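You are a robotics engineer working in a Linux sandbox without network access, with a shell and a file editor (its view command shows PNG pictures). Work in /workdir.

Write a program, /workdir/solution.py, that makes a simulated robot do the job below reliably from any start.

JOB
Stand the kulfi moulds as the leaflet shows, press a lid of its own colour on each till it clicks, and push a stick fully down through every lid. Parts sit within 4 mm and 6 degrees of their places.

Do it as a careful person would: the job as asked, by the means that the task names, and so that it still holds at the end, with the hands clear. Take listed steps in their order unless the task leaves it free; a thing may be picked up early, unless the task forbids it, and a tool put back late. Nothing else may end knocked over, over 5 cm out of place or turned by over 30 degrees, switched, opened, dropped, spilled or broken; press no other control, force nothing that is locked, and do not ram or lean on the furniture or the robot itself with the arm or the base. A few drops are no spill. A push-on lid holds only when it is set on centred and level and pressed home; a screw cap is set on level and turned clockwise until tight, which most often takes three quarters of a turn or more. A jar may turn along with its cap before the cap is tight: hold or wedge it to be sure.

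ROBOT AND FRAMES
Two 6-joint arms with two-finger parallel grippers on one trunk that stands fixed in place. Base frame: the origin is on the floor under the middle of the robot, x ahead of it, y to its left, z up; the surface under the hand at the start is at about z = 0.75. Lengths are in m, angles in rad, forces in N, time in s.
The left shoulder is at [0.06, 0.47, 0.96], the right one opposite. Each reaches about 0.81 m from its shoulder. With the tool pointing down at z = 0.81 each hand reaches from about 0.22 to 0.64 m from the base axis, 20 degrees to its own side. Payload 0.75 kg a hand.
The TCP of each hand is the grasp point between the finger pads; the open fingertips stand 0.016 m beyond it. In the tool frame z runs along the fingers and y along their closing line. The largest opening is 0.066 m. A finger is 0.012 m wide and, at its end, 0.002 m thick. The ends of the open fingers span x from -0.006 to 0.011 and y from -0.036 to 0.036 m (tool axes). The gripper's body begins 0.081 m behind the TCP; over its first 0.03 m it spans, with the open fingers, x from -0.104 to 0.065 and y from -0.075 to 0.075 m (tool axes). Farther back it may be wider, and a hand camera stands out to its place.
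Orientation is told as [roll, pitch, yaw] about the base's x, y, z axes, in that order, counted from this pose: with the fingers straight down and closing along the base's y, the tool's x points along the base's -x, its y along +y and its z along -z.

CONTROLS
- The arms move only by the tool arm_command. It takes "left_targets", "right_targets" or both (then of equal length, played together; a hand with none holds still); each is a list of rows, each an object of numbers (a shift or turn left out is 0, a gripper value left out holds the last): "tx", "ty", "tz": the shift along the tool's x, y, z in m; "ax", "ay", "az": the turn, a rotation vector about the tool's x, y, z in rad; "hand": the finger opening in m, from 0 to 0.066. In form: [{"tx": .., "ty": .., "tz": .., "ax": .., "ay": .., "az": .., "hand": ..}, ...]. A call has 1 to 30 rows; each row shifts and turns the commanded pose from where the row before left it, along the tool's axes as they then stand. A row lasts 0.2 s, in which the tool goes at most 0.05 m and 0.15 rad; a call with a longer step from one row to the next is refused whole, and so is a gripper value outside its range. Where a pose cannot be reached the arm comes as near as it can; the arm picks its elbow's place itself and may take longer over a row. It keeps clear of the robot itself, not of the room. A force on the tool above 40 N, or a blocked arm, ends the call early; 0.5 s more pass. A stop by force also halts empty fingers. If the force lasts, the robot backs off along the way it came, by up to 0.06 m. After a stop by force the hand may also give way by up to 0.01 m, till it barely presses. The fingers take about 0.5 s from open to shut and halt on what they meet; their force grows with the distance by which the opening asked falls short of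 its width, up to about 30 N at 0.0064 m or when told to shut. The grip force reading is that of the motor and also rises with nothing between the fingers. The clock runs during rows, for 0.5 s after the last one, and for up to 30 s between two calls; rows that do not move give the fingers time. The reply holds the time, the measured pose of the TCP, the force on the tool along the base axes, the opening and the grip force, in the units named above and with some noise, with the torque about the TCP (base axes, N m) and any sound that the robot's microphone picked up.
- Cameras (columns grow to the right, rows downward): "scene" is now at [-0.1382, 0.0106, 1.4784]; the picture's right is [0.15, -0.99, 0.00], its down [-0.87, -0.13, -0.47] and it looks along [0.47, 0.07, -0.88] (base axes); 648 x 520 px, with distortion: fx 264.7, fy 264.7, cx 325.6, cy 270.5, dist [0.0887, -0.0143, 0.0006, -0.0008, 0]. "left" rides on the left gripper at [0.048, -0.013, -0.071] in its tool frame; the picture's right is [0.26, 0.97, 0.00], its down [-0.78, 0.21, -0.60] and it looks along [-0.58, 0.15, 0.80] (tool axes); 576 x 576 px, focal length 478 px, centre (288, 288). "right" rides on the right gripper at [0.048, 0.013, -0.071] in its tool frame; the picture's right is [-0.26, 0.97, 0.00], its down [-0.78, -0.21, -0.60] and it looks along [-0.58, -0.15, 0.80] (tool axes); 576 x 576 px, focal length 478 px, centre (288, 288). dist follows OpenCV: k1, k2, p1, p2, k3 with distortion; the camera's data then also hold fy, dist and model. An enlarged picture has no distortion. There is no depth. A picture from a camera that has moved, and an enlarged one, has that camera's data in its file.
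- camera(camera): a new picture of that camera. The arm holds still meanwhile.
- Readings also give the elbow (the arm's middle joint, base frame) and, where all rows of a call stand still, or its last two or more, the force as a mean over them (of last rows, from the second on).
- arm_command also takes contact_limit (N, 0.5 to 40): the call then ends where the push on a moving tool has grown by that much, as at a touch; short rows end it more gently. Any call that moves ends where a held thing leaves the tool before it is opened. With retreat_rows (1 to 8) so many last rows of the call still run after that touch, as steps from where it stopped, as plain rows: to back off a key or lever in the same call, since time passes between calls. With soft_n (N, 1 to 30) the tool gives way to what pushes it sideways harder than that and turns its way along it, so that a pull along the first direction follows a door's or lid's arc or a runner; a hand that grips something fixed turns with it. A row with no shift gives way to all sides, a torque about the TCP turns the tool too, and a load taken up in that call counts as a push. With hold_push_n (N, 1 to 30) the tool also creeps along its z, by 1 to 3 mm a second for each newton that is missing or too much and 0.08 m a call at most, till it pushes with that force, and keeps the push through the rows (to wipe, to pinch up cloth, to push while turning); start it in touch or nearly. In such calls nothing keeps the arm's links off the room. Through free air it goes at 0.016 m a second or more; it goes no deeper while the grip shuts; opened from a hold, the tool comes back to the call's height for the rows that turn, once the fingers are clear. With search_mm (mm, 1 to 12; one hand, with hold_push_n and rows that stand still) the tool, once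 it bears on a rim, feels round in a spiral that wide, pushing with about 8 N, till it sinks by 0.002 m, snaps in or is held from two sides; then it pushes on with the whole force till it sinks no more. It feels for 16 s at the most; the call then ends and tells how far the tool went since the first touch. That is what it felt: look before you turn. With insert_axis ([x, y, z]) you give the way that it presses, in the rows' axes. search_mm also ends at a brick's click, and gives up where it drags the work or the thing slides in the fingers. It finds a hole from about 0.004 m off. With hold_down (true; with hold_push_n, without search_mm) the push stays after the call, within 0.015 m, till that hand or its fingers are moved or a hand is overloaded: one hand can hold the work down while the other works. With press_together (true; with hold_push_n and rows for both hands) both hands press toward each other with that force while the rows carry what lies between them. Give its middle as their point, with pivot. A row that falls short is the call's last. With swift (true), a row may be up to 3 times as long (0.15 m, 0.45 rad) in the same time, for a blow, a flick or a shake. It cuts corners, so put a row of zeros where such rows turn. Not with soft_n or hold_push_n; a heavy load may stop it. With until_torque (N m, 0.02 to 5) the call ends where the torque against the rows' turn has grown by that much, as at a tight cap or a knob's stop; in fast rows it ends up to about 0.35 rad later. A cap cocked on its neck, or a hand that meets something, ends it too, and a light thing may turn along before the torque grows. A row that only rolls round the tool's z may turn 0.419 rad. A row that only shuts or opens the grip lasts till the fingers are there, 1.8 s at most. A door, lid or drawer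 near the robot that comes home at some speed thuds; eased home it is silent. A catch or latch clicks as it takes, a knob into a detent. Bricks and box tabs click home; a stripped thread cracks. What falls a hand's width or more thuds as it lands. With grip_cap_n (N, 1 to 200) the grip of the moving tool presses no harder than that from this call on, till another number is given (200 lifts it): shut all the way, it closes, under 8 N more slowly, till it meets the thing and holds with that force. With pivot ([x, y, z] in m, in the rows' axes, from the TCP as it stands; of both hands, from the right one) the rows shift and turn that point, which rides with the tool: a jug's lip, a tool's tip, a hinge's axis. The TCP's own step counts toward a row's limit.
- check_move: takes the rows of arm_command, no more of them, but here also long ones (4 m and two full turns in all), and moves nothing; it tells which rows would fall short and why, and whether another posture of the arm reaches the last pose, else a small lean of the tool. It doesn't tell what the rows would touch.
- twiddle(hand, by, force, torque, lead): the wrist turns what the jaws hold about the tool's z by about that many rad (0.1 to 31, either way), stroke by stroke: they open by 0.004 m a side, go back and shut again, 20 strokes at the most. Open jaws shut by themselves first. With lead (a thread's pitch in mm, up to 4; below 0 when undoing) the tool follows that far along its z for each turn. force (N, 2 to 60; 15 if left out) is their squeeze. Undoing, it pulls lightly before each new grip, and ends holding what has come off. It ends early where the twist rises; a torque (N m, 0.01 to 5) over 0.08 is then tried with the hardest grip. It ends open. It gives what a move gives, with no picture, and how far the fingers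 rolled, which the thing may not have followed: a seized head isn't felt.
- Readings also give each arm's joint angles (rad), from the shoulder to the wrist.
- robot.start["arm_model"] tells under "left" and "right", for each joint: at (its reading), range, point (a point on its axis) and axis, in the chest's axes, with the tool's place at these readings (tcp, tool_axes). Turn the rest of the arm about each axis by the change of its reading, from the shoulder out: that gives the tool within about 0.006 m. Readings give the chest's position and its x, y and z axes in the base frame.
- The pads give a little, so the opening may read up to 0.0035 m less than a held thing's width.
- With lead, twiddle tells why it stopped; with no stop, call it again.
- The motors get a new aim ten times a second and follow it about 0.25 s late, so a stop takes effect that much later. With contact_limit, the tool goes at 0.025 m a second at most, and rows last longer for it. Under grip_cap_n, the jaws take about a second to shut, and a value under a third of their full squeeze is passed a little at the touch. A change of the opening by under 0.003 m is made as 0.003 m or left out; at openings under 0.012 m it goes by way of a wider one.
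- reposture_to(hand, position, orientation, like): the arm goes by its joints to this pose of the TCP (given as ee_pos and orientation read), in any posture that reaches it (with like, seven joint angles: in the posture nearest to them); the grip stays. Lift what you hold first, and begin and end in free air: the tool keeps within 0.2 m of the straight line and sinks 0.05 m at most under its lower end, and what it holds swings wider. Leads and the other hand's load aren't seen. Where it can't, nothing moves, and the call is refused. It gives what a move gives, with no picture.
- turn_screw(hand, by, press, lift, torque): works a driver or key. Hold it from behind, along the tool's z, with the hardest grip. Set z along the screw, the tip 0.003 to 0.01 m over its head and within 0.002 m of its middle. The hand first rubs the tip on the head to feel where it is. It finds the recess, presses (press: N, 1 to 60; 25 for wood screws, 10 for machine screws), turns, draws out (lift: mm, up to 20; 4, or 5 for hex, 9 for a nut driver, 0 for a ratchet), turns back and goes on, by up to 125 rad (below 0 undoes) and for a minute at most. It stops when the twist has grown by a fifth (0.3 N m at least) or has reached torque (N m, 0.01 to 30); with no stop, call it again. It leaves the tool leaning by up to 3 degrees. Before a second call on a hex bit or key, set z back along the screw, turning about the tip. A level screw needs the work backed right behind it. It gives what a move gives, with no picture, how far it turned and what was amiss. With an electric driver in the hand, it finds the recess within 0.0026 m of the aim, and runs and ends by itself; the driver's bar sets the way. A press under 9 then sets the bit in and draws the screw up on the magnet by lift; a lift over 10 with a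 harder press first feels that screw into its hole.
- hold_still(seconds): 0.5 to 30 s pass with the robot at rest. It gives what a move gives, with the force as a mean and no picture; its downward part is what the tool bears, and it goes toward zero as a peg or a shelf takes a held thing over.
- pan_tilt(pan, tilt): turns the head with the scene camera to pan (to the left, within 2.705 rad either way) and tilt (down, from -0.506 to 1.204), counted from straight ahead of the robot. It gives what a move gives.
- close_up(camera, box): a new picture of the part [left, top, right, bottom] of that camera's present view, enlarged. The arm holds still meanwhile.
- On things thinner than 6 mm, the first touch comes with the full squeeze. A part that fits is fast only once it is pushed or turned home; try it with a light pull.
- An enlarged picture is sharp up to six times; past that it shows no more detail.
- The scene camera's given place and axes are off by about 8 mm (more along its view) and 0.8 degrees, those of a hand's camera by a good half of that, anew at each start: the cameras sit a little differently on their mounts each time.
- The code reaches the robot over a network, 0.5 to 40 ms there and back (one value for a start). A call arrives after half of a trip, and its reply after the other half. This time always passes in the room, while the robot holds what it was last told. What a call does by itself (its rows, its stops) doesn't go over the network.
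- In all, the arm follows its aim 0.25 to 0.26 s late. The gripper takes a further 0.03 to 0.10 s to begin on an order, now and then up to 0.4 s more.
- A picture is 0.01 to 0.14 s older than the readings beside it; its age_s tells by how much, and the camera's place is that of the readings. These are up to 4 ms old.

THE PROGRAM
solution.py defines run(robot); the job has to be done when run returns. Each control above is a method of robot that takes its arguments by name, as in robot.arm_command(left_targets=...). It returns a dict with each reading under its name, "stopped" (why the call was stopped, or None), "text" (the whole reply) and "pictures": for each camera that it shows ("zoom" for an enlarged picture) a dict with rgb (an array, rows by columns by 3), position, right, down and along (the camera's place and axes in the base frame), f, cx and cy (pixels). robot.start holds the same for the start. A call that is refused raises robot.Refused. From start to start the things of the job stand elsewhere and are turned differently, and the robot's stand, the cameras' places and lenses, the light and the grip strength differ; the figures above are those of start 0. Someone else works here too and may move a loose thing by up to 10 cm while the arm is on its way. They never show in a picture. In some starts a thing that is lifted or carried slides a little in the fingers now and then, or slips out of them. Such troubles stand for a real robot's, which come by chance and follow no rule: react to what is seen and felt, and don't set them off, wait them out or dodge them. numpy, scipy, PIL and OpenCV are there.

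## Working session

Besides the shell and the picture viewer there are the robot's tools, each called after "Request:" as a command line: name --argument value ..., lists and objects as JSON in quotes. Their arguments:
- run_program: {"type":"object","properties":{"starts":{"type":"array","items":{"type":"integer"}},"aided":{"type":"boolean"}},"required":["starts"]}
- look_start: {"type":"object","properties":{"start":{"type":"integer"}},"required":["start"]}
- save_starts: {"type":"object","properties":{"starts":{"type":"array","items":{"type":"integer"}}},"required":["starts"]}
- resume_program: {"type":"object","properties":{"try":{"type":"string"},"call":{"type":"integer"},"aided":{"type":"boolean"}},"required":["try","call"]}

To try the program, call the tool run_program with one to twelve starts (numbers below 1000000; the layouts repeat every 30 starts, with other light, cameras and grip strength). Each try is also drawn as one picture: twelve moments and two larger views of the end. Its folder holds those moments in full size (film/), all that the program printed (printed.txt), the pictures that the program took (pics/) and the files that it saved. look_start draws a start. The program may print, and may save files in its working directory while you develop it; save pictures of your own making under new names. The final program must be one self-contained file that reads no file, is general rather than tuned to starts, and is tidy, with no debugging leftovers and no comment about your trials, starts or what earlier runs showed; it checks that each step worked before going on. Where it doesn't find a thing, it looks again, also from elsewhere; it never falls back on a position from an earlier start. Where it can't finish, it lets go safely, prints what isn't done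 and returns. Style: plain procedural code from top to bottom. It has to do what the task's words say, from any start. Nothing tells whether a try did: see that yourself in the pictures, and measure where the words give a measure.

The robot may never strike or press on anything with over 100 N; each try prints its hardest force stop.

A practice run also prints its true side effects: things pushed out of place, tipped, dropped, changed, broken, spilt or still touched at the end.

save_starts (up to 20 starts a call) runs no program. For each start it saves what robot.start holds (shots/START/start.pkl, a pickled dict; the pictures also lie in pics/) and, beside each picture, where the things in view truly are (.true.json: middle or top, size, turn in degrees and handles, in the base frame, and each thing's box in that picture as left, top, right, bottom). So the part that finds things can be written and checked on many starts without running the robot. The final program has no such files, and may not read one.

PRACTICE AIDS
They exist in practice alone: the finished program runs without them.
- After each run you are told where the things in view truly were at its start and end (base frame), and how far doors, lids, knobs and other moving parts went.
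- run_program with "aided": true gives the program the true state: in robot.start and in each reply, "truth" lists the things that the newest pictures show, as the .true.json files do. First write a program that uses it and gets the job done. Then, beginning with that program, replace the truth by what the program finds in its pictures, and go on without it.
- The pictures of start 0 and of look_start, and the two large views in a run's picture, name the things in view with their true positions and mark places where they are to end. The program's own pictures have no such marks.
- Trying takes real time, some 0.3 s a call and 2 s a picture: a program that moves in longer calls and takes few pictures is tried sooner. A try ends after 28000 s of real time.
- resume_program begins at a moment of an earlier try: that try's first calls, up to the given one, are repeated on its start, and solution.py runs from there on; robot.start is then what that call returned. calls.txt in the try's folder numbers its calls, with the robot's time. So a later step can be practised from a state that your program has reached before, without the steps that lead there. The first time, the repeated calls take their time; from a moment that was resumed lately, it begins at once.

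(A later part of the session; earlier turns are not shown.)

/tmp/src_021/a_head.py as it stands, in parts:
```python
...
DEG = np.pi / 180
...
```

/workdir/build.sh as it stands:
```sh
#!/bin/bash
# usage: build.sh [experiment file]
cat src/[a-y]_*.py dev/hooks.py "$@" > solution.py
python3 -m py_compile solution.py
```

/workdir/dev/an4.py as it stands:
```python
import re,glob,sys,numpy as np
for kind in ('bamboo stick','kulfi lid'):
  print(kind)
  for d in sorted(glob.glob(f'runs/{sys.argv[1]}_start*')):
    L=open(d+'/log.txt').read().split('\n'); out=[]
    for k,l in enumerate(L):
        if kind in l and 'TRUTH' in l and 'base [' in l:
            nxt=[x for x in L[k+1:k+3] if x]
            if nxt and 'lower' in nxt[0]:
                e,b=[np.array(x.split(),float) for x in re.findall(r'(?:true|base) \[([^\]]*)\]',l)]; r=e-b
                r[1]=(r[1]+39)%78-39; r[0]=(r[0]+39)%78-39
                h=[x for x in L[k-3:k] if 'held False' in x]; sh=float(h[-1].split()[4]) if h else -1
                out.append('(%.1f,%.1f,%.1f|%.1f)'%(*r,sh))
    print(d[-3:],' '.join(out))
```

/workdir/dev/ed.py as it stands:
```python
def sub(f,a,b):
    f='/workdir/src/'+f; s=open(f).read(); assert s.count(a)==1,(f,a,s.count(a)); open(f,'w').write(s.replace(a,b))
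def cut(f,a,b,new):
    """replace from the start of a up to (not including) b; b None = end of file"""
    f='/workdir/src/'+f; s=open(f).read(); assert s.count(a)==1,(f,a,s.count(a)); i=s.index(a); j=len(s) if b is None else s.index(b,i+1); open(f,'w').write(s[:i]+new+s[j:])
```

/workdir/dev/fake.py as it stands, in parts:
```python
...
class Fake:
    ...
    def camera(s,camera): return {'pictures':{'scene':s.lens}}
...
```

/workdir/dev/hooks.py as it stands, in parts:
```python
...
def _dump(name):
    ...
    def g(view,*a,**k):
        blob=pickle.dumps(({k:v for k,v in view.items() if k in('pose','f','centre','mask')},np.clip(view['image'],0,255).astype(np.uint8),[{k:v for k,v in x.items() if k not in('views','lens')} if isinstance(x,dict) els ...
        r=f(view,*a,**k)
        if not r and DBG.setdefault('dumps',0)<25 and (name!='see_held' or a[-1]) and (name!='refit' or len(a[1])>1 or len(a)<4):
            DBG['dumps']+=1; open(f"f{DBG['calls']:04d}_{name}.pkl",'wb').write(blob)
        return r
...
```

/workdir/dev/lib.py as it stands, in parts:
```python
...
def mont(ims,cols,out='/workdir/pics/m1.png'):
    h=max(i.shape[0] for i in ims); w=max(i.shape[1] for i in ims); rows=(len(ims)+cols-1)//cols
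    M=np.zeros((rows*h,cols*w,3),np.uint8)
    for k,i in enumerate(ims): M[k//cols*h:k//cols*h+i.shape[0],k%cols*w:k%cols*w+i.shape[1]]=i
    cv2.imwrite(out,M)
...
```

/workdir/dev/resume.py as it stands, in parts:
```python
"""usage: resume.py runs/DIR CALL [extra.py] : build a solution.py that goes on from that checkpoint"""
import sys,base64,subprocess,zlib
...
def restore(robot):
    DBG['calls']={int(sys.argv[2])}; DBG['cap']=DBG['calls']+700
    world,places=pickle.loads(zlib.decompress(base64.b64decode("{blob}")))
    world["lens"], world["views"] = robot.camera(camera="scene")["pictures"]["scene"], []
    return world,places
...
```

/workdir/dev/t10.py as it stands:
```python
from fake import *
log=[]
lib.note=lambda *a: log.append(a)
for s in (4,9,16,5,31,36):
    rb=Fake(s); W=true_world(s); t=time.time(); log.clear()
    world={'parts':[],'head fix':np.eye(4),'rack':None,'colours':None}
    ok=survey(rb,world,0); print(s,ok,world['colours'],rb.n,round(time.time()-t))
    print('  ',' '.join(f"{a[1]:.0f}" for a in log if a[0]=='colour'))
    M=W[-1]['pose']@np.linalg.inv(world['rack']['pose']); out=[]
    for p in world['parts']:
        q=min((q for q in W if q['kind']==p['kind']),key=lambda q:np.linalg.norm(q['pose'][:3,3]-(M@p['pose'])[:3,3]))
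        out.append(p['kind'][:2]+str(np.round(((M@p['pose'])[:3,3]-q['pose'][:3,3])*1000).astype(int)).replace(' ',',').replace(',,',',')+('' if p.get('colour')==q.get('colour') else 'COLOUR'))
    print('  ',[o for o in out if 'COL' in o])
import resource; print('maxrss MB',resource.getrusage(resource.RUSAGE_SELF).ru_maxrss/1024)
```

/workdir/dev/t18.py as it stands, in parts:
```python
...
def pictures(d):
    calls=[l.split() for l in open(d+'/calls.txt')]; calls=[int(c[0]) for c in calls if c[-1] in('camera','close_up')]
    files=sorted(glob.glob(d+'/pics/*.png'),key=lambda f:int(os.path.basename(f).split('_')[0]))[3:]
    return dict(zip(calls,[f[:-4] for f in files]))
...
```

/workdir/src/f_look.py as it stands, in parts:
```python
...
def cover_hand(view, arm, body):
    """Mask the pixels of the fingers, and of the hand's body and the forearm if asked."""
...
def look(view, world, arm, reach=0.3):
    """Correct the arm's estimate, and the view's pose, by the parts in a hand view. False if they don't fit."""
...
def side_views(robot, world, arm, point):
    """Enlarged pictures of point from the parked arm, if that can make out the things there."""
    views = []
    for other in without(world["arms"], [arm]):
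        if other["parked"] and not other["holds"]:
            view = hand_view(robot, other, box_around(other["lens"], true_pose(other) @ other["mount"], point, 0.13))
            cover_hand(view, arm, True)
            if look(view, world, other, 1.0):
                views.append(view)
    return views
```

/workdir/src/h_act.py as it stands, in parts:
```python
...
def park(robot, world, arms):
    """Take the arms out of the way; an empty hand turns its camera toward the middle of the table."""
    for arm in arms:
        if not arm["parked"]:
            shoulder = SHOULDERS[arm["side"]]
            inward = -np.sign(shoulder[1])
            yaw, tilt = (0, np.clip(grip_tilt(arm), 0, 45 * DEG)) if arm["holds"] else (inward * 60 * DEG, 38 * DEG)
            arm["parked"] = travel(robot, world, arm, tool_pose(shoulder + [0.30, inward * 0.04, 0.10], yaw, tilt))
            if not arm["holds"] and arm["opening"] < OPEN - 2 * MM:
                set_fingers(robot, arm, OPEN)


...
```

```bash
cd /workdir/dev && python3 - <<'E'
from ed import *
sub('h_act.py','inward * 60 * DEG','inward * 70 * DEG')
sub('f_look.py','''            cover_hand(view, arm, True)
            if look(view, world, other, 1.0):
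''','''            if look(view, world, other, 1.0):
                cover_hand(view, arm, True)
''')
s=open('hooks.py').read().replace("if k not in('views','lens')}\n    pickle","if k!='views'}\n    pickle"); open('hooks.py','w').write(s)
s=open('resume.py').read().replace('''world["lens"], world["views"] = robot.camera(camera="scene")["pictures"]["scene"], []''','''world["views"] = []'''); open('resume.py','w').write(s)
E
cd ..; awk -F'[][]' '$2>=236 && $2<=272' runs/023_start94/log.txt | grep -v "confirm\|scan\|colour" | cut -c1-160 | head -50; echo; awk -F'[][]' '$2>=325 && $2<=360' runs/023_start101/log.txt | grep -v "confirm\|scan\|colour" | cut -c1-160 | tail -32
```

```text
[236] look r 470 0.7362 [-1.5 -0.2 1.4 -2.6 -0.7 -6.3] [0.1 0.1 0.2]
[236] refit mould 104 0.9615 [-0.1 -0.1 0.1 -1.6 -1.8 0.0] [0.1 0.1 0.1]
[236] sits [-0.1 -0.1 0.1] 0.1383
[236] TRUTH pink kulfi mould est-true [ 8.5 13.7 0.2] base None tilt 0 est tilt 0.1383 [0.762, 0.862]
[236] STEP mould near right 0 True
[236] CHECKPOINT t=0 wall=1126 cpu=73
[236] PLAN lid green right 20 0.0115 12.06 [ 0.2 -0.7 1.3 0.2 0.6 -0.5] [  0.0  0.0 1000.0 435.0  0.0 759.0]
[238] look r 390 0.8872 [ 0.4 0.1 0.0 1.8 -8.0 1.4] [0.1 0.1 0.3]
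[238] refit lid 126 0.8968 [-0.0 0.0 0.2 -1.2 2.3 -0.0] [0.1 0.1 0.2]
[240] look r 376 0.867 [ 0.0 -0.3 0.4 -1.4 0.3 -1.2] [0.1 0.1 0.1]
[240] refit lid 120 0.9667 [-0.0 -0.0 0.0 -1.1 -0.3 0.0] [0.1 0.1 0.1]
[243] settle True 3 [-0.6 0.6 0.4]
[246] held True 107 0.9533 [-0.2 -0.2 0.2 4.1 0.6 0.5] [0.1 0.1 0.1]
[250] look r 153 0.6928 [-0.0 0.5 1.1 -6.3 -2.0 -3.5] [0.6 0.5 0.2]
[250] held True 107 0.9159 [-0.0 -0.0 0.0 -0.9 0.2 0.5] [0.1 0.0 0.1]
[250] held False 0 0 [0.0 0.0 0.0 0.0 0.0 0.0] [0.6 0.5 0.3]
[250] hover 0 True [ 4.7 -0.8 23.1] grip [ 0.2 -0.0 -0.3 -3.3 -1.2 0.0]
[250] TRUTH green kulfi lid est-true [ 7.5 13.1 -0.9] base None tilt 1 est tilt 1.396 [0.792, 0.813]
[252] settle True 2 [ 1.6 -0.0 0.6]
[254] look r 62 0.5909 [-0.2 -0.2 -0.0 2.7 -4.3 1.3] [0.8 0.7 0.6]
[254] held True 107 0.9065 [-0.0 -0.0 0.0 -0.2 -0.1 0.2] [0.1 0.0 0.1]
[254] held False 0 0 [0.0 0.0 0.0 0.0 0.0 0.0] [0.8 0.7 0.6]
[254] hover 1 True [1.5 0.0 0.6] grip [ 0.3 -0.0 -0.3 -3.2 -1.2 -0.2]
[254] TRUTH green kulfi lid est-true [ 7.5 13.1 -0.4] base None tilt 0 est tilt 0.5573 [0.77, 0.79]
[255] lower [2.0 0.5 2.8]
[259] look r 240 0.8125 [-0.2 -0.3 -0.2 -2.4 -8.6 0.5] [0.1 0.1 0.2]
[259] refit lid 125 0.92 [ 0.0 0.0 0.1 -1.4 7.1 -0.0] [0.1 0.1 0.2]
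[259] sits [0.0 0.0 0.1] 0.4138
[259] TRUTH green kulfi lid est-true [ 8.0 13.5 0.1] base None tilt 0 est tilt 0.4138 [0.759, 0.779]
[259] PLAN lid green left 41 0.0115 3.507 [-1.1 -0.5 1.1 0.9 0.7 -1.6] False
[262] look l 451 0.4989 [-0.1 0.5 -0.7 6.0 0.4 1.7] [0.4 0.4 0.3]
[262] look l 451 0.49 [-0.1 0.5 -0.7 6.0 0.5 2.3] [0.4 0.5 0.3]
[262] look l 451 0.5011 [-0.1 0.6 -0.7 6.2 0.4 1.4] [0.4 0.5 0.3]
[262] refit lid 127 0.2441 [ 0.6 0.1 0.3 0.2 0.2 -0.0] [1.5 0.5 0.6]
[262] STEP lid far left 0 False
[272] SURVEY True [0, 0, 0]
[272] CHECKPOINT t=0 wall=1315 cpu=86
[272] PLAN lid green left 41 0.0115 3.887 [-1.0 -0.7 1.5 1.1 0.6 -1.9] False

[337] refit mould 34 0.6471 [-0.1 0.1 0.2 -0.5 0.3 -0.0] [0.2 0.2 0.6]
[337] held True 105 0.9524 [ 0.0 -0.0 0.0 -0.8 0.1 0.6] [0.1 0.1 0.1]
[337] held False 17 1 [-0.1 -0.1 -0.1 1.2 -1.3 0.1] [0.3 0.3 0.3]
[337] hover 0 True [ 5.0 -3.3 23.0] grip [ 0.3 0.0 -0.9 3.3 3.3 -1.3]
[337] TRUTH yellow kulfi lid est-true [ 2.1 13.5 0.3] base [ 2.2 13.7 0.3] tilt 1 est tilt 0.8222 [0.897, 0.918]
[339] settle True 2 [-0.1 -0.2 -0.8]
[341] look r 114 0.8421 [-0.0 0.2 0.1 0.5 -3.6 1.2] [0.3 0.2 0.3]
[341] refit mould 74 0.7162 [ 0.0 -0.1 0.0 0.0 -0.0 0.0] [0.3 0.1 0.2]
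[341] refit mould 52 0.7885 [-0.2 -0.0 0.6 -0.9 0.8 -0.0] [0.3 0.2 0.8]
[341] held True 105 0.9619 [-0.0 0.0 -0.0 -0.1 0.2 -0.3] [0.1 0.1 0.1]
[341] held False 22 0.8636 [-0.1 -0.1 -0.1 1.6 -2.3 0.1] [0.2 0.2 0.3]
[341] hover 1 True [-0.2 -0.2 -1.5] grip [ 0.3 0.0 -0.8 3.6 3.5 -0.8]
[341] TRUTH yellow kulfi lid est-true [ 2.8 13.4 0.3] base [ 1.9 13.5 0.8] tilt 0 est tilt 0.3819 [0.873, 0.894]
[342] lower [1.2 0.3 1.5]
[343] lower [0.4 0.3 2.5]
[347] look r 217 0.8525 [ 0.2 0.6 0.0 -4.5 2.3 0.7] [0.1 0.1 0.2]
[347] refit lid 125 0.912 [-0.0 -0.0 -0.0 2.0 -0.5 0.0] [0.1 0.1 0.2]
[347] sits [-0.0 -0.0 -0.0] 0.1168
[347] TRUTH yellow kulfi lid est-true [ 1.9 13.6 -0.2] base None tilt 0 est tilt 0.1168 [0.851, 0.871]
[349] settle True 1 [0.5 0.8 0.1]
[350] press 6 [ 0.9 0.6 4.1 0.2 -6.2 3.1]
[351]   >> None ['heard: snap']
[351] press 14 [ -0.7 -2.3  2.7 -11.3 -0.2  4.2]
[354] STEP lid far middle 0 True
[354] CHECKPOINT t=519.5 wall=1498 cpu=86
[354] PLAN lid yellow right 4 0.0115 2.148 [ 0.1 -0.9 1.7 -0.0 0.6 0.1] False
[356] look r 262 0.8168 [ 1.0 -1.2 -0.1 4.9 0.6 1.4] [0.2 0.4 0.3]
[356] refit lid 124 0.871 [ 0.0 -0.0 -0.1 -0.7 0.0 -0.0] [0.1 0.1 0.3]
[358] look r 180 0.3444 [-0.7 1.0 -0.5 2.4 -4.1 -4.6] [0.4 0.5 0.8]
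[358] look r 180 0.35 [-0.8 1.1 -0.5 2.4 -4.2 -4.8] [0.4 0.5 0.8]
[358] look r 180 0.3278 [ 0.3 1.4 -1.3 -1.4 -8.4 -5.1] [0.9 0.6 1.2]
[358] STEP lid near middle 0 False
```

```bash
cd /workdir/dev && python3 - <<'E'
from lib import *
fs=sorted(glob.glob('/workdir/runs/023_start94/d0262*'))[:2]+sorted(glob.glob('/workdir/runs/023_start101/d0356*look*'))+sorted(glob.glob('/workdir/runs/023_start101/d0358*'))[:1]
mont([cv2.imread(f) for f in fs],4)
E
```

```text
(no output)
```

View /workdir/pics/m1.png

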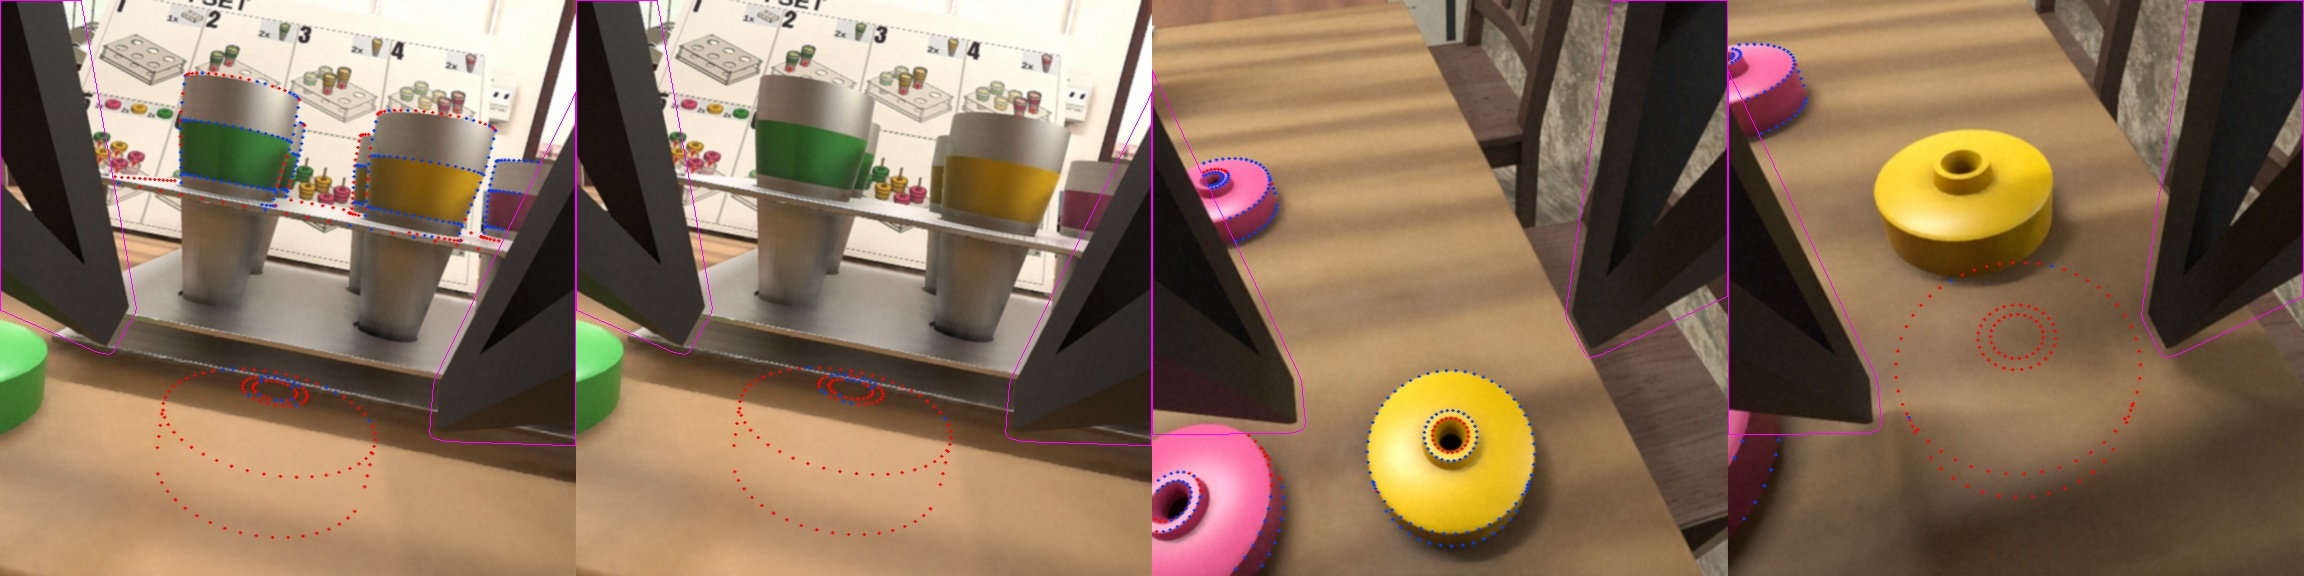

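```bash
cd /workdir/dev && timeout 500 python3 t10.py 2>&1 | tail -20; cd .. && ./build.sh && python3 -m pyflakes solution.py 2>/dev/null | head
```

```text
4 True ['green', 'green', 'yellow', 'yellow', 'pink', 'pink'] 10 19
   -9 100 93 40 -4 38 95 -7 38 40 83 -6 111 111 39 38 -11 -11
   []
9 True ['green', 'green', 'yellow', 'yellow', 'pink', 'pink'] 9 18
   113 112 -14 41 40 -15 99 -10 39 41 92 -5 114 114 40 40 -13 -13
   []
16 True ['green', 'green', 'yellow', 'yellow', 'pink', 'pink'] 9 18
   111 -14 113 42 40 -6 95 -7 39 40 83 -4 114 114 41 41 -11 -11
   []
5 True ['green', 'green', 'yellow', 'yellow', 'pink', 'pink'] 10 19
   117 -16 115 42 -16 39 95 -9 39 40 88 -7 117 116 40 40 -14 -14
   []
31 True ['green', 'green', 'yellow', 'yellow', 'pink', 'pink'] 9 19
   118 118 -16 42 39 -15 96 -9 40 41 88 -6 116 115 41 41 -13 -13
   []
36 True ['green', 'green', 'yellow', 'yellow', 'pink', 'pink'] 9 20
   102 104 40 -13 37 -12 96 -9 37 39 82 -7 110 109 37 37 -11 -11
   []
maxrss MB 256.80859375
```

Request:
run_program --starts '[128,129,130,121,120,125,134]' --aided true

```text
start 128: the program ran to its end; ended at 1017 s after 741 calls; force stops 0; side effects: none; picture: runs/024_start128/film.png
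truly, at the start (base frame, m): green kulfi mould middle [0.625, 0.25, 0.809], turned -90.0 degrees; bamboo stick middle [0.48, -0.185, 0.832], turned -90.0 degrees; green kulfi mould middle [0.545, 0.175, 0.809], turned -90.0 degrees; bamboo stick middle [0.48, -0.225, 0.832], turned -90.0 degrees; yellow kulfi mould middle [0.545, 0.325, 0.809], turned -90.0 degrees; bamboo stick middle [0.48, -0.265, 0.832], turned -90.0 degrees; yellow kulfi mould middle [0.625, 0.175, 0.809], turned -90.0 degrees; bamboo stick middle [0.48, -0.305, 0.832], turned -90.0 degrees; pink kulfi mould middle [0.625, 0.325, 0.809], turned -90.0 degrees; bamboo stick middle [0.48, -0.345, 0.832], turned -90.0 degrees; pink kulfi mould middle [0.545, 0.25, 0.809], turned -90.0 degrees; bamboo stick middle [0.48, -0.385, 0.832], turned -90.0 degrees; green kulfi lid middle [0.645, -0.29, 0.769], turned 0.0 degrees; green kulfi lid middle [0.645, -0.372, 0.769], turned 0.0 degrees; yellow kulfi lid middle [0.723, -0.372, 0.769], turned 0.0 degrees; yellow kulfi lid middle [0.567, -0.372, 0.769], turned -90.0 degrees
truly, at the end (base frame, m): green kulfi mould middle [0.573, -0.025, 0.812], turned -54.0 degrees; bamboo stick middle [0.573, -0.181, 0.849], turned -73.0 degrees; green kulfi mould middle [0.652, -0.026, 0.812], turned -121.0 degrees; bamboo stick middle [0.653, -0.181, 0.849], turned -129.0 degrees; yellow kulfi mould middle [0.574, -0.103, 0.812], turned -103.0 degrees; bamboo stick middle [0.575, -0.103, 0.849], turned -120.0 degrees; yellow kulfi mould middle [0.652, -0.104, 0.812], turned -137.0 degrees; bamboo stick middle [0.653, -0.104, 0.849], turned -129.0 degrees; pink kulfi mould middle [0.652, -0.181, 0.812], turned -146.0 degrees; bamboo stick middle [0.574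, -0.026, 0.849], turned -118.0 degrees; pink kulfi mould middle [0.574, -0.182, 0.812], turned -117.0 degrees; bamboo stick middle [0.652, -0.025, 0.849], turned -122.0 degrees; green kulfi lid middle [0.573, -0.025, 0.86], turned 9.0 degrees; green kulfi lid middle [0.652, -0.026, 0.86], turned -46.0 degrees; yellow kulfi lid middle [0.652, -0.104, 0.861], turned -6.0 degrees; yellow kulfi lid middle [0.574, -0.103, 0.86], turned 175.0 degrees
All six moulds stand in the rack with their lids and sticks.

start 129: the program ran to its end; ended at 1081 s after 749 calls; force stops 0; side effects: none; picture: runs/024_start129/film.png
truly, at the start (base frame, m): green kulfi mould middle [0.625, 0.2, 0.809], turned -90.0 degrees; bamboo stick middle [0.48, -0.235, 0.832], turned -90.0 degrees; green kulfi mould middle [0.545, 0.125, 0.809], turned -90.0 degrees; bamboo stick middle [0.48, -0.275, 0.832], turned -90.0 degrees; yellow kulfi mould middle [0.545, 0.275, 0.809], turned -90.0 degrees; bamboo stick middle [0.48, -0.315, 0.832], turned -90.0 degrees; yellow kulfi mould middle [0.625, 0.125, 0.809], turned -90.0 degrees; bamboo stick middle [0.48, -0.355, 0.832], turned -90.0 degrees; pink kulfi mould middle [0.625, 0.275, 0.809], turned -90.0 degrees; bamboo stick middle [0.48, -0.395, 0.832], turned -90.0 degrees; pink kulfi mould middle [0.545, 0.2, 0.809], turned -90.0 degrees; bamboo stick middle [0.48, -0.435, 0.832], turned -90.0 degrees; green kulfi lid middle [0.645, -0.34, 0.769], turned 0.0 degrees; green kulfi lid middle [0.645, -0.422, 0.769], turned 0.0 degrees; yellow kulfi lid middle [0.723, -0.422, 0.769], turned 0.0 degrees; yellow kulfi lid middle [0.567, -0.422, 0.769], turned -90.0 degrees
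truly, at the end (base frame, m): green kulfi mould middle [0.574, -0.076, 0.812], turned -91.0 degrees; bamboo stick middle [0.653, -0.076, 0.849], turned -31.0 degrees; green kulfi mould middle [0.653, -0.075, 0.812], turned -50.0 degrees; bamboo stick middle [0.573, -0.233, 0.849], turned -85.0 degrees; yellow kulfi mould middle [0.652, -0.154, 0.812], turned -115.0 degrees; bamboo stick middle [0.652, -0.231, 0.849], turned -135.0 degrees; yellow kulfi mould middle [0.575, -0.152, 0.812], turned -122.0 degrees; bamboo stick middle [0.574, -0.152, 0.849], turned -117.0 degrees; pink kulfi mould middle [0.652, -0.232, 0.812], turned -137.0 degrees; bamboo stick middle [0.653, -0.154, 0.849], turned -126.0 degrees; pink kulfi mould middle [0.574, -0.232, 0.812], turned -138.0 degrees; bamboo stick middle [0.573, -0.076, 0.849], turned -119.0 degrees; green kulfi lid middle [0.653, -0.075, 0.86], turned -54.0 degrees; green kulfi lid middle [0.574, -0.076, 0.86], turned 64.0 degrees; yellow kulfi lid middle [0.652, -0.154, 0.86], turned 63.0 degrees; yellow kulfi lid middle [0.575, -0.152, 0.86], turned -27.0 degrees
All six moulds stand in the rack with their lids and sticks.

start 130: the program ran to its end; ended at 1570 s after 921 calls; force stops 0; side effects: kf mould2 on the floor; picture: runs/024_start130/film.png
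truly, at the start (base frame, m): green kulfi mould middle [0.625, 0.3, 0.809], turned -90.0 degrees; bamboo stick middle [0.48, -0.135, 0.832], turned -90.0 degrees; green kulfi mould middle [0.545, 0.225, 0.809], turned -90.0 degrees; bamboo stick middle [0.48, -0.175, 0.832], turned -90.0 degrees; yellow kulfi mould middle [0.545, 0.375, 0.809], turned -90.0 degrees; bamboo stick middle [0.48, -0.215, 0.832], turned -90.0 degrees; yellow kulfi mould middle [0.625, 0.225, 0.809], turned -90.0 degrees; bamboo stick middle [0.48, -0.255, 0.832], turned -90.0 degrees; pink kulfi mould middle [0.625, 0.375, 0.809], turned -90.0 degrees; bamboo stick middle [0.48, -0.295, 0.832], turned -90.0 degrees; pink kulfi mould middle [0.545, 0.3, 0.809], turned -90.0 degrees; bamboo stick middle [0.48, -0.335, 0.832], turned -90.0 degrees; green kulfi lid middle [0.645, -0.24, 0.769], turned 0.0 degrees; green kulfi lid middle [0.645, -0.322, 0.769], turned 0.0 degrees; yellow kulfi lid middle [0.723, -0.322, 0.769], turned 0.0 degrees; yellow kulfi lid middle [0.567, -0.322, 0.769], turned -90.0 degrees
truly, at the end (base frame, m): green kulfi mould middle [0.573, 0.025, 0.812], turned -40.0 degrees; bamboo stick middle [0.65, 0.025, 0.849], turned -88.0 degrees; green kulfi mould middle [0.651, 0.026, 0.812], turned -166.0 degrees; bamboo stick middle [0.65, -0.053, 0.849], turned -32.0 degrees; bamboo stick middle [0.481, -0.214, 0.832], turned -89.0 degrees; yellow kulfi mould middle [0.651, -0.053, 0.812], turned -96.0 degrees; bamboo stick middle [0.573, -0.132, 0.849], turned -126.0 degrees; pink kulfi mould middle [0.574, -0.131, 0.812], turned -125.0 degrees; bamboo stick middle [0.651, -0.13, 0.849], turned -123.0 degrees; pink kulfi mould middle [0.651, -0.13, 0.812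], turned -137.0 degrees; bamboo stick middle [0.573, 0.025, 0.849], turned -131.0 degrees; green kulfi lid middle [0.573, 0.025, 0.86], turned -40.0 degrees; green kulfi lid middle [0.651, 0.026, 0.86], turned -44.0 degrees; yellow kulfi lid middle [0.651, -0.053, 0.86], turned -8.0 degrees; yellow kulfi lid middle [0.567, -0.322, 0.769], turned -90.0 degrees; pink kulfi lid middle [0.574, -0.131, 0.86], turned -172.0 degrees
Not done: mould (near middle), lid (near middle), stick (near middle)

start 121: the program ran to its end; ended at 911 s after 649 calls; force stops 0; side effects: none; picture: runs/024_start121/film.png
truly, at the start (base frame, m): green kulfi mould middle [0.475, 0.15, 0.809], turned -90.0 degrees; bamboo stick middle [0.33, -0.285, 0.832], turned -90.0 degrees; green kulfi mould middle [0.395, 0.075, 0.809], turned -90.0 degrees; bamboo stick middle [0.33, -0.325, 0.832], turned -90.0 degrees; yellow kulfi mould middle [0.395, 0.225, 0.809], turned -90.0 degrees; bamboo stick middle [0.33, -0.365, 0.832], turned -90.0 degrees; yellow kulfi mould middle [0.475, 0.075, 0.809], turned -90.0 degrees; bamboo stick middle [0.33, -0.405, 0.832], turned -90.0 degrees; pink kulfi mould middle [0.475, 0.225, 0.809], turned -90.0 degrees; bamboo stick middle [0.33, -0.445, 0.832], turned -90.0 degrees; pink kulfi mould middle [0.395, 0.15, 0.809], turned -90.0 degrees; bamboo stick middle [0.33, -0.485, 0.832], turned -90.0 degrees; green kulfi lid middle [0.495, -0.39, 0.769], turned 0.0 degrees; green kulfi lid middle [0.495, -0.472, 0.769], turned 0.0 degrees; yellow kulfi lid middle [0.573, -0.472, 0.769], turned 0.0 degrees; yellow kulfi lid middle [0.417, -0.472, 0.769], turned -90.0 degrees
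truly, at the end (base frame, m): green kulfi mould middle [0.424, -0.125, 0.812], turned -67.0 degrees; bamboo stick middle [0.422, -0.282, 0.849], turned -85.0 degrees; green kulfi mould middle [0.502, -0.124, 0.812], turned -105.0 degrees; bamboo stick middle [0.502, -0.281, 0.849], turned -132.0 degrees; yellow kulfi mould middle [0.424, -0.203, 0.812], turned -116.0 degrees; bamboo stick middle [0.424, -0.203, 0.849], turned -119.0 degrees; yellow kulfi mould middle [0.501, -0.203, 0.812], turned -82.0 degrees; bamboo stick middle [0.501, -0.204, 0.849], turned -122.0 degrees; pink kulfi mould middle [0.423, -0.281, 0.812], turned -131.0 degrees; bamboo stick middle [0.425, -0.126, 0.849], turned -94.0 degrees; pink kulfi mould middle [0.502, -0.281, 0.812], turned -99.0 degrees; bamboo stick middle [0.502, -0.124, 0.849], turned -87.0 degrees; green kulfi lid middle [0.424, -0.125, 0.86], turned 3.0 degrees; green kulfi lid middle [0.502, -0.124, 0.86], turned 0.0 degrees; yellow kulfi lid middle [0.501, -0.203, 0.86], turned 2.0 degrees; yellow kulfi lid middle [0.424, -0.203, 0.861], turned -53.0 degrees
All six moulds stand in the rack with their lids and sticks.

start 120: the program ran to its end; ended at 903 s after 674 calls; force stops 0; side effects: none; picture: runs/024_start120/film.png
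truly, at the start (base frame, m): green kulfi mould middle [0.475, 0.35, 0.809], turned -90.0 degrees; bamboo stick middle [0.33, -0.085, 0.832], turned -90.0 degrees; green kulfi mould middle [0.395, 0.275, 0.809], turned -90.0 degrees; bamboo stick middle [0.33, -0.125, 0.832], turned -90.0 degrees; yellow kulfi mould middle [0.395, 0.425, 0.809], turned -90.0 degrees; bamboo stick middle [0.33, -0.165, 0.832], turned -90.0 degrees; yellow kulfi mould middle [0.475, 0.275, 0.809], turned -90.0 degrees; bamboo stick middle [0.33, -0.205, 0.832], turned -90.0 degrees; pink kulfi mould middle [0.475, 0.425, 0.809], turned -90.0 degrees; bamboo stick middle [0.33, -0.245, 0.832], turned -90.0 degrees; pink kulfi mould middle [0.395, 0.35, 0.809], turned -90.0 degrees; bamboo stick middle [0.33, -0.285, 0.832], turned -90.0 degrees; green kulfi lid middle [0.495, -0.19, 0.769], turned 0.0 degrees; green kulfi lid middle [0.495, -0.272, 0.769], turned 0.0 degrees; yellow kulfi lid middle [0.573, -0.272, 0.769], turned 0.0 degrees; yellow kulfi lid middle [0.417, -0.272, 0.769], turned -90.0 degrees
truly, at the end (base frame, m): green kulfi mould middle [0.422, 0.075, 0.812], turned -92.0 degrees; bamboo stick middle [0.501, 0.075, 0.849], turned -64.0 degrees; green kulfi mould middle [0.5, 0.075, 0.812], turned -72.0 degrees; bamboo stick middle [0.422, 0.076, 0.849], turned -71.0 degrees; yellow kulfi mould middle [0.422, -0.002, 0.812], turned -104.0 degrees; bamboo stick middle [0.502, -0.004, 0.849], turned -69.0 degrees; yellow kulfi mould middle [0.501, -0.003, 0.812], turned -97.0 degrees; bamboo stick middle [0.423, -0.082, 0.849], turned -80.0 degrees; pink kulfi mould middle [0.501, -0.08, 0.812], turned -161.0 degrees; bamboo stick middle [0.501, -0.08, 0.849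], turned -107.0 degrees; pink kulfi mould middle [0.423, -0.082, 0.812], turned -93.0 degrees; bamboo stick middle [0.421, -0.001, 0.849], turned -107.0 degrees; green kulfi lid middle [0.422, 0.075, 0.86], turned -82.0 degrees; green kulfi lid middle [0.5, 0.075, 0.861], turned 57.0 degrees; yellow kulfi lid middle [0.501, -0.003, 0.86], turned -5.0 degrees; yellow kulfi lid middle [0.422, -0.002, 0.86], turned -172.0 degrees
All six moulds stand in the rack with their lids and sticks.

start 125: the program ran to its end; ended at 1000 s after 712 calls; force stops 0; side effects: none; picture: runs/024_start125/film.png
truly, at the start (base frame, m): green kulfi mould middle [0.575, 0.15, 0.809], turned -90.0 degrees; bamboo stick middle [0.43, -0.285, 0.832], turned -90.0 degrees; green kulfi mould middle [0.495, 0.075, 0.809], turned -90.0 degrees; bamboo stick middle [0.43, -0.325, 0.832], turned -90.0 degrees; yellow kulfi mould middle [0.495, 0.225, 0.809], turned -90.0 degrees; bamboo stick middle [0.43, -0.365, 0.832], turned -90.0 degrees; yellow kulfi mould middle [0.575, 0.075, 0.809], turned -90.0 degrees; bamboo stick middle [0.43, -0.405, 0.832], turned -90.0 degrees; pink kulfi mould middle [0.575, 0.225, 0.809], turned -90.0 degrees; bamboo stick middle [0.43, -0.445, 0.832], turned -90.0 degrees; pink kulfi mould middle [0.495, 0.15, 0.809], turned -90.0 degrees; bamboo stick middle [0.43, -0.485, 0.832], turned -90.0 degrees; green kulfi lid middle [0.595, -0.39, 0.769], turned 0.0 degrees; green kulfi lid middle [0.595, -0.472, 0.769], turned 0.0 degrees; yellow kulfi lid middle [0.673, -0.472, 0.769], turned 0.0 degrees; yellow kulfi lid middle [0.517, -0.472, 0.769], turned -90.0 degrees
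truly, at the end (base frame, m): green kulfi mould middle [0.524, -0.124, 0.812], turned -60.0 degrees; bamboo stick middle [0.524, -0.28, 0.849], turned -92.0 degrees; green kulfi mould middle [0.602, -0.125, 0.812], turned -94.0 degrees; bamboo stick middle [0.603, -0.281, 0.849], turned -149.0 degrees; yellow kulfi mould middle [0.601, -0.203, 0.812], turned -121.0 degrees; bamboo stick middle [0.524, -0.203, 0.849], turned -106.0 degrees; yellow kulfi mould middle [0.524, -0.202, 0.812], turned -117.0 degrees; bamboo stick middle [0.601, -0.203, 0.849], turned -137.0 degrees; pink kulfi mould middle [0.524, -0.28, 0.812], turned -134.0 degrees; bamboo stick middle [0.524, -0.124, 0.849], turned -118.0 degrees; pink kulfi mould middle [0.602, -0.28, 0.812], turned -119.0 degrees; bamboo stick middle [0.601, -0.125, 0.849], turned -102.0 degrees; green kulfi lid middle [0.524, -0.124, 0.86], turned -3.0 degrees; green kulfi lid middle [0.602, -0.125, 0.86], turned 1.0 degrees; yellow kulfi lid middle [0.601, -0.203, 0.86], turned 3.0 degrees; yellow kulfi lid middle [0.524, -0.202, 0.86], turned -53.0 degrees
All six moulds stand in the rack with their lids and sticks.

start 134: the program ran to its end; ended at 977 s after 673 calls; force stops 0; side effects: none; picture: runs/024_start134/film.png
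truly, at the start (base frame, m): green kulfi mould middle [0.575, 0.35, 0.809], turned -90.0 degrees; bamboo stick middle [0.43, -0.085, 0.832], turned -90.0 degrees; green kulfi mould middle [0.495, 0.275, 0.809], turned -90.0 degrees; bamboo stick middle [0.43, -0.125, 0.832], turned -90.0 degrees; yellow kulfi mould middle [0.495, 0.425, 0.809], turned -90.0 degrees; bamboo stick middle [0.43, -0.165, 0.832], turned -90.0 degrees; yellow kulfi mould middle [0.575, 0.275, 0.809], turned -90.0 degrees; bamboo stick middle [0.43, -0.205, 0.832], turned -90.0 degrees; pink kulfi mould middle [0.575, 0.425, 0.809], turned -90.0 degrees; bamboo stick middle [0.43, -0.245, 0.832], turned -90.0 degrees; pink kulfi mould middle [0.495, 0.35, 0.809], turned -90.0 degrees; bamboo stick middle [0.43, -0.285, 0.832], turned -90.0 degrees; green kulfi lid middle [0.595, -0.19, 0.769], turned 0.0 degrees; green kulfi lid middle [0.595, -0.272, 0.769], turned 0.0 degrees; yellow kulfi lid middle [0.673, -0.272, 0.769], turned 0.0 degrees; yellow kulfi lid middle [0.517, -0.272, 0.769], turned -90.0 degrees
truly, at the end (base frame, m): green kulfi mould middle [0.523, 0.076, 0.812], turned -45.0 degrees; bamboo stick middle [0.603, 0.076, 0.849], turned -60.0 degrees; green kulfi mould middle [0.601, 0.076, 0.812], turned -161.0 degrees; bamboo stick middle [0.523, 0.077, 0.849], turned -78.0 degrees; yellow kulfi mould middle [0.524, -0.003, 0.812], turned -114.0 degrees; bamboo stick middle [0.602, -0.002, 0.849], turned -30.0 degrees; yellow kulfi mould middle [0.601, -0.003, 0.812], turned -154.0 degrees; bamboo stick middle [0.524, -0.081, 0.849], turned -62.0 degrees; pink kulfi mould middle [0.601, -0.08, 0.812], turned -150.0 degrees; bamboo stick middle [0.6, -0.08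, 0.849], turned -124.0 degrees; pink kulfi mould middle [0.524, -0.08, 0.812], turned -115.0 degrees; bamboo stick middle [0.523, -0.003, 0.849], turned -118.0 degrees; green kulfi lid middle [0.523, 0.076, 0.86], turned -38.0 degrees; green kulfi lid middle [0.602, 0.076, 0.861], turned -44.0 degrees; yellow kulfi lid middle [0.601, -0.003, 0.86], turned -36.0 degrees; yellow kulfi lid middle [0.524, -0.003, 0.86], turned -174.0 degrees
All six moulds stand in the rack with their lids and sticks.
```

```bash
cd /workdir; for s in 128 129 130 121 120 125 134; do echo "$s: $(grep 'STEP.*False\|LOST\|>> [^N]\|heard: [^s]' runs/024_start$s/log.txt | cut -c1-90 | tr '\n' ';')"; done; python3 dev/an4.py 024; grep -n "STEP\|PLAN\|SURVEY\|LOST\|>>" runs/024_start130/log.txt | head -30 | cut -c1-220
```

```text
128: 
129: [371] STEP lid far middle 0 False;
130: [145]   >> stopped in row 8 (right hand): the held thing left the tool; the commanded pose;[145] STEP mould near middle 0 False;[145] LOST 0;[146]   >> None ['heard: thud'];[177] STEP mould near middle 1 False;[206] STEP mould near middle 2 False;[236] STEP mould near middle 3 False;[361] STEP mould near middle 0 False;[392] STEP mould near middle 1 False;[425] STEP mould near middle 2 False;[456] STEP mould near middle 3 False;
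121: [181]   >> stopped in row 7 (right hand): the held thing left the tool; the commanded pose;[181] LOST 0;[181] STEP mould near right 0 False;
120: 
125: [203] STEP mould far right 0 False;
134: 
bamboo stick
120 (-0.6,0.2,-0.4|0.9) (0.3,0.1,-0.1|1.0) (0.4,0.2,-0.1|1.0) (-0.4,-0.6,-0.3|0.8) (-1.2,0.0,0.2|0.9) (-1.8,1.3,0.9|0.9)
121 (-0.9,0.2,-0.5|0.9) (0.2,-0.7,0.2|0.7) (-0.5,0.7,0.2|0.9) (-0.5,-0.5,-0.3|0.9) (-1.0,0.0,0.9|1.0) (0.6,-0.5,0.1|1.0)
125 (0.6,0.4,-0.7|0.9) (0.1,-0.1,-0.2|0.9) (0.6,0.7,0.1|1.0) (-0.4,-0.4,-0.5|0.9) (-1.7,-0.7,-1.9|0.8) (0.5,0.2,-0.8|1.0)
128 (-1.4,1.1,0.5|0.8) (0.5,-0.3,-0.4|1.0) (0.3,-0.5,-0.9|1.0) (-0.3,-0.3,-0.3|0.8) (0.2,-2.0,1.0|1.0) (1.0,0.8,0.1|0.8)
129 (-0.6,0.8,-0.4|1.0) (0.4,-0.3,-1.0|0.8) (0.0,-0.3,-0.1|1.0) (-0.1,0.7,-0.2|0.8) (-0.2,0.2,-0.1|0.8) (0.5,1.1,-0.3|0.9)
130 (-0.1,-0.8,0.2|1.0) (-0.7,-0.6,1.1|1.0) (0.0,-0.1,0.0|1.0) (-0.3,-0.4,-0.4|1.0) (-1.4,-0.8,-0.3|0.9)
134 (0.0,0.1,-0.4|1.0) (0.1,-0.6,-0.2|0.9) (-2.2,-0.7,-0.3|0.8) (0.5,-0.6,-0.1|0.9) (-2.5,-1.3,1.2|1.0) (-0.4,-0.4,0.1|0.9)
kulfi lid
120 (0.7,1.0,0.4|0.0) (-0.2,0.1,-0.5|0.0) (0.7,0.0,-1.1|0.0) (1.1,0.5,0.9|0.0) (1.6,1.0,25.2|0.0) (0.7,-1.2,24.3|0.0)
121 (0.6,-0.4,-0.7|0.9) (0.7,0.3,1.2|0.0) (-0.5,0.3,0.1|0.9) (-0.2,0.1,0.3|0.9) (0.3,-0.2,22.1|0.9) (-1.9,0.0,23.6|0.9)
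125 (-0.4,-0.5,0.0|1.0) (1.0,0.5,-0.2|1.0) (0.0,0.1,0.1|1.0) (0.1,-0.1,-1.4|0.8) (0.6,1.7,23.2|1.0) (0.2,0.4,24.5|0.9)
128 (-0.5,-0.7,0.7|0.0) (0.7,-0.1,0.8|0.0) (1.1,0.7,1.0|0.0) (0.8,0.2,0.9|0.0) (-0.4,1.6,22.1|0.0) (0.4,-2.4,23.9|1.0)
129 (1.6,0.4,0.3|0.0) (1.2,0.0,0.7|0.0) (0.3,0.5,1.4|0.0) (1.8,1.2,-0.6|1.0) (1.2,0.0,24.1|0.0) (-0.9,-2.3,24.2|1.0)
130 (2.0,-0.1,-0.1|0.0) (-0.2,-0.8,1.2|0.0) (0.3,-0.7,1.1|0.0) (-0.4,0.3,25.0|0.0) (-0.8,-0.4,-0.1|1.0)
134 (0.9,-1.1,0.8|0.0) (0.0,-0.8,0.3|0.0) (0.0,-0.2,0.0|0.0) (-0.3,-0.4,0.0|1.0) (1.4,0.5,24.8|0.0) (0.1,0.9,25.8|0.9)
50:[14] SURVEY True [0, 0, 0]
52:[14] PLAN mould green left 48 0.086 7.756 [-0.7 -0.7 1.4 1.0 1.0 -1.9] False
55:[18] PLAN mould green left 51 0.086 10.18 [-0.8 -0.7 1.3 1.1 1.0 -2.0] False
81:[43] STEP mould far left 0 True
83:[43] PLAN mould green left 35.99 0.086 5.084 [-0.1 -0.4 0.7 -0.7 1.3 1.7] False
112:[64] STEP mould near left 0 True
114:[64] PLAN mould yellow left 20 0.086 14.83 [-0.4 -0.6 0.9 -0.0 0.9 -0.0] [  0.0  0.0 1000.0 475.0  80.0 759.0]
139:[83] PLAN mould yellow right 48 0.086 6.945 [ 1.1 -0.4 0.7 -0.8 0.7 1.1] False
142:[88] PLAN mould yellow right 48 0.086 6.159 [ 1.0 -0.4 0.8 -0.8 0.7 1.1] False
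170:[110] STEP mould far middle 0 True
172:[110] PLAN mould yellow left 19.99 0.086 9.439 [-0.1 -0.9 1.5 -0.3 0.7 0.8] [  0.0  0.0 1000.0 475.0  40.0 759.0]
195:[133] PLAN mould yellow right 36 0.086 1.065 [ 0.8 -0.6 1.0 0.0 0.6 -0.1] False
202:[145]   >> stopped in row 8 (right hand): the held thing left the tool; the commanded pose is now the measured one ['stopped in row 8 (right hand): the held thing left the tool; the commanded pose is now the measured
203:[145] STEP mould near middle 0 False
204:[145] LOST 0
205:[146]   >> None ['heard: thud']
279:[157] SURVEY False [1, 0, 0]
352:[167] SURVEY False [1, 0, 0]
425:[177] SURVEY False [1, 0, 0]
427:[177] STEP mould near middle 1 False
500:[186] SURVEY False [1, 0, 0]
573:[196] SURVEY False [1, 0, 0]
646:[206] SURVEY False [1, 0, 0]
648:[206] STEP mould near middle 2 False
721:[216] SURVEY False [1, 0, 0]
794:[226] SURVEY False [1, 0, 0]
867:[236] SURVEY False [1, 0, 0]
869:[236] STEP mould near middle 3 False
942:[245] SURVEY False [1, 0, 0]
1015:[255] SURVEY False [1, 0, 0]
```

```bash
cd /workdir && sed -n 195,206p runs/024_start130/log.txt | cut -c1-260; sed -n '140,150p' runs/024_start130/calls.txt; cd dev; python3 - <<'E'
from t18 import *
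d='/workdir/runs/024_start130'; P=pictures(d)
ks=[k for k in P if 133<k<152]; print(ks)
ims=[cv2.imread(P[k]+'.png') for k in ks]
ims=[i[::-1,::-1] if i.shape[0]==576 else i for i in ims]
mont(ims[-6:],3)
E
```

```text
[133] PLAN mould yellow right 36 0.086 1.065 [ 0.8 -0.6 1.0 0.0 0.6 -0.1] False
[136] look r 224 0.7857 [-2.3 1.0 0.8 -1.1 -2.2 -9.9] [0.2 0.2 0.2]
[136] refit mould 123 0.9431 [ 0.3 0.3 -0.2 -0.4 2.3 0.0] [0.2 0.2 0.2]
[138] look r 160 0.9313 [ 0.2 0.3 0.4 -1.2 1.9 0.9] [0.1 0.1 0.1]
[138] refit mould 120 0.925 [-0.1 0.0 0.0 0.2 -2.1 0.0] [0.1 0.1 0.1]
[141] settle True 3 [0.3 0.2 0.9]
[144] held True 98 0.898 [0.2 0.4 0.2 4.4 5.4 1.5] [0.1 0.1 0.1]
[145]   >> stopped in row 8 (right hand): the held thing left the tool; the commanded pose is now the measured one ['stopped in row 8 (right hand): the held thing left the tool; the commanded pose is now the measured one']
[145] STEP mould near middle 0 False
[145] LOST 0
[146]   >> None ['heard: thud']
[152] confirm rack [606.7 -38.8 759.0] 0.9333 0.7759 [ 0.1 -0.1 -0.0 -0.0 0.0 -2.5]
140 226.8 s arm_command
141 227.5 s arm_command
142 228.6 s arm_command
143 230.5 s arm_command
144 230.5 s camera
145 233.2 s arm_command
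146 235.1 s arm_command
147 240.9 s arm_command
148 242.0 s arm_command
149 243.0 s pan_tilt
150 243.0 s camera
[136, 138, 144, 150, 151]
```

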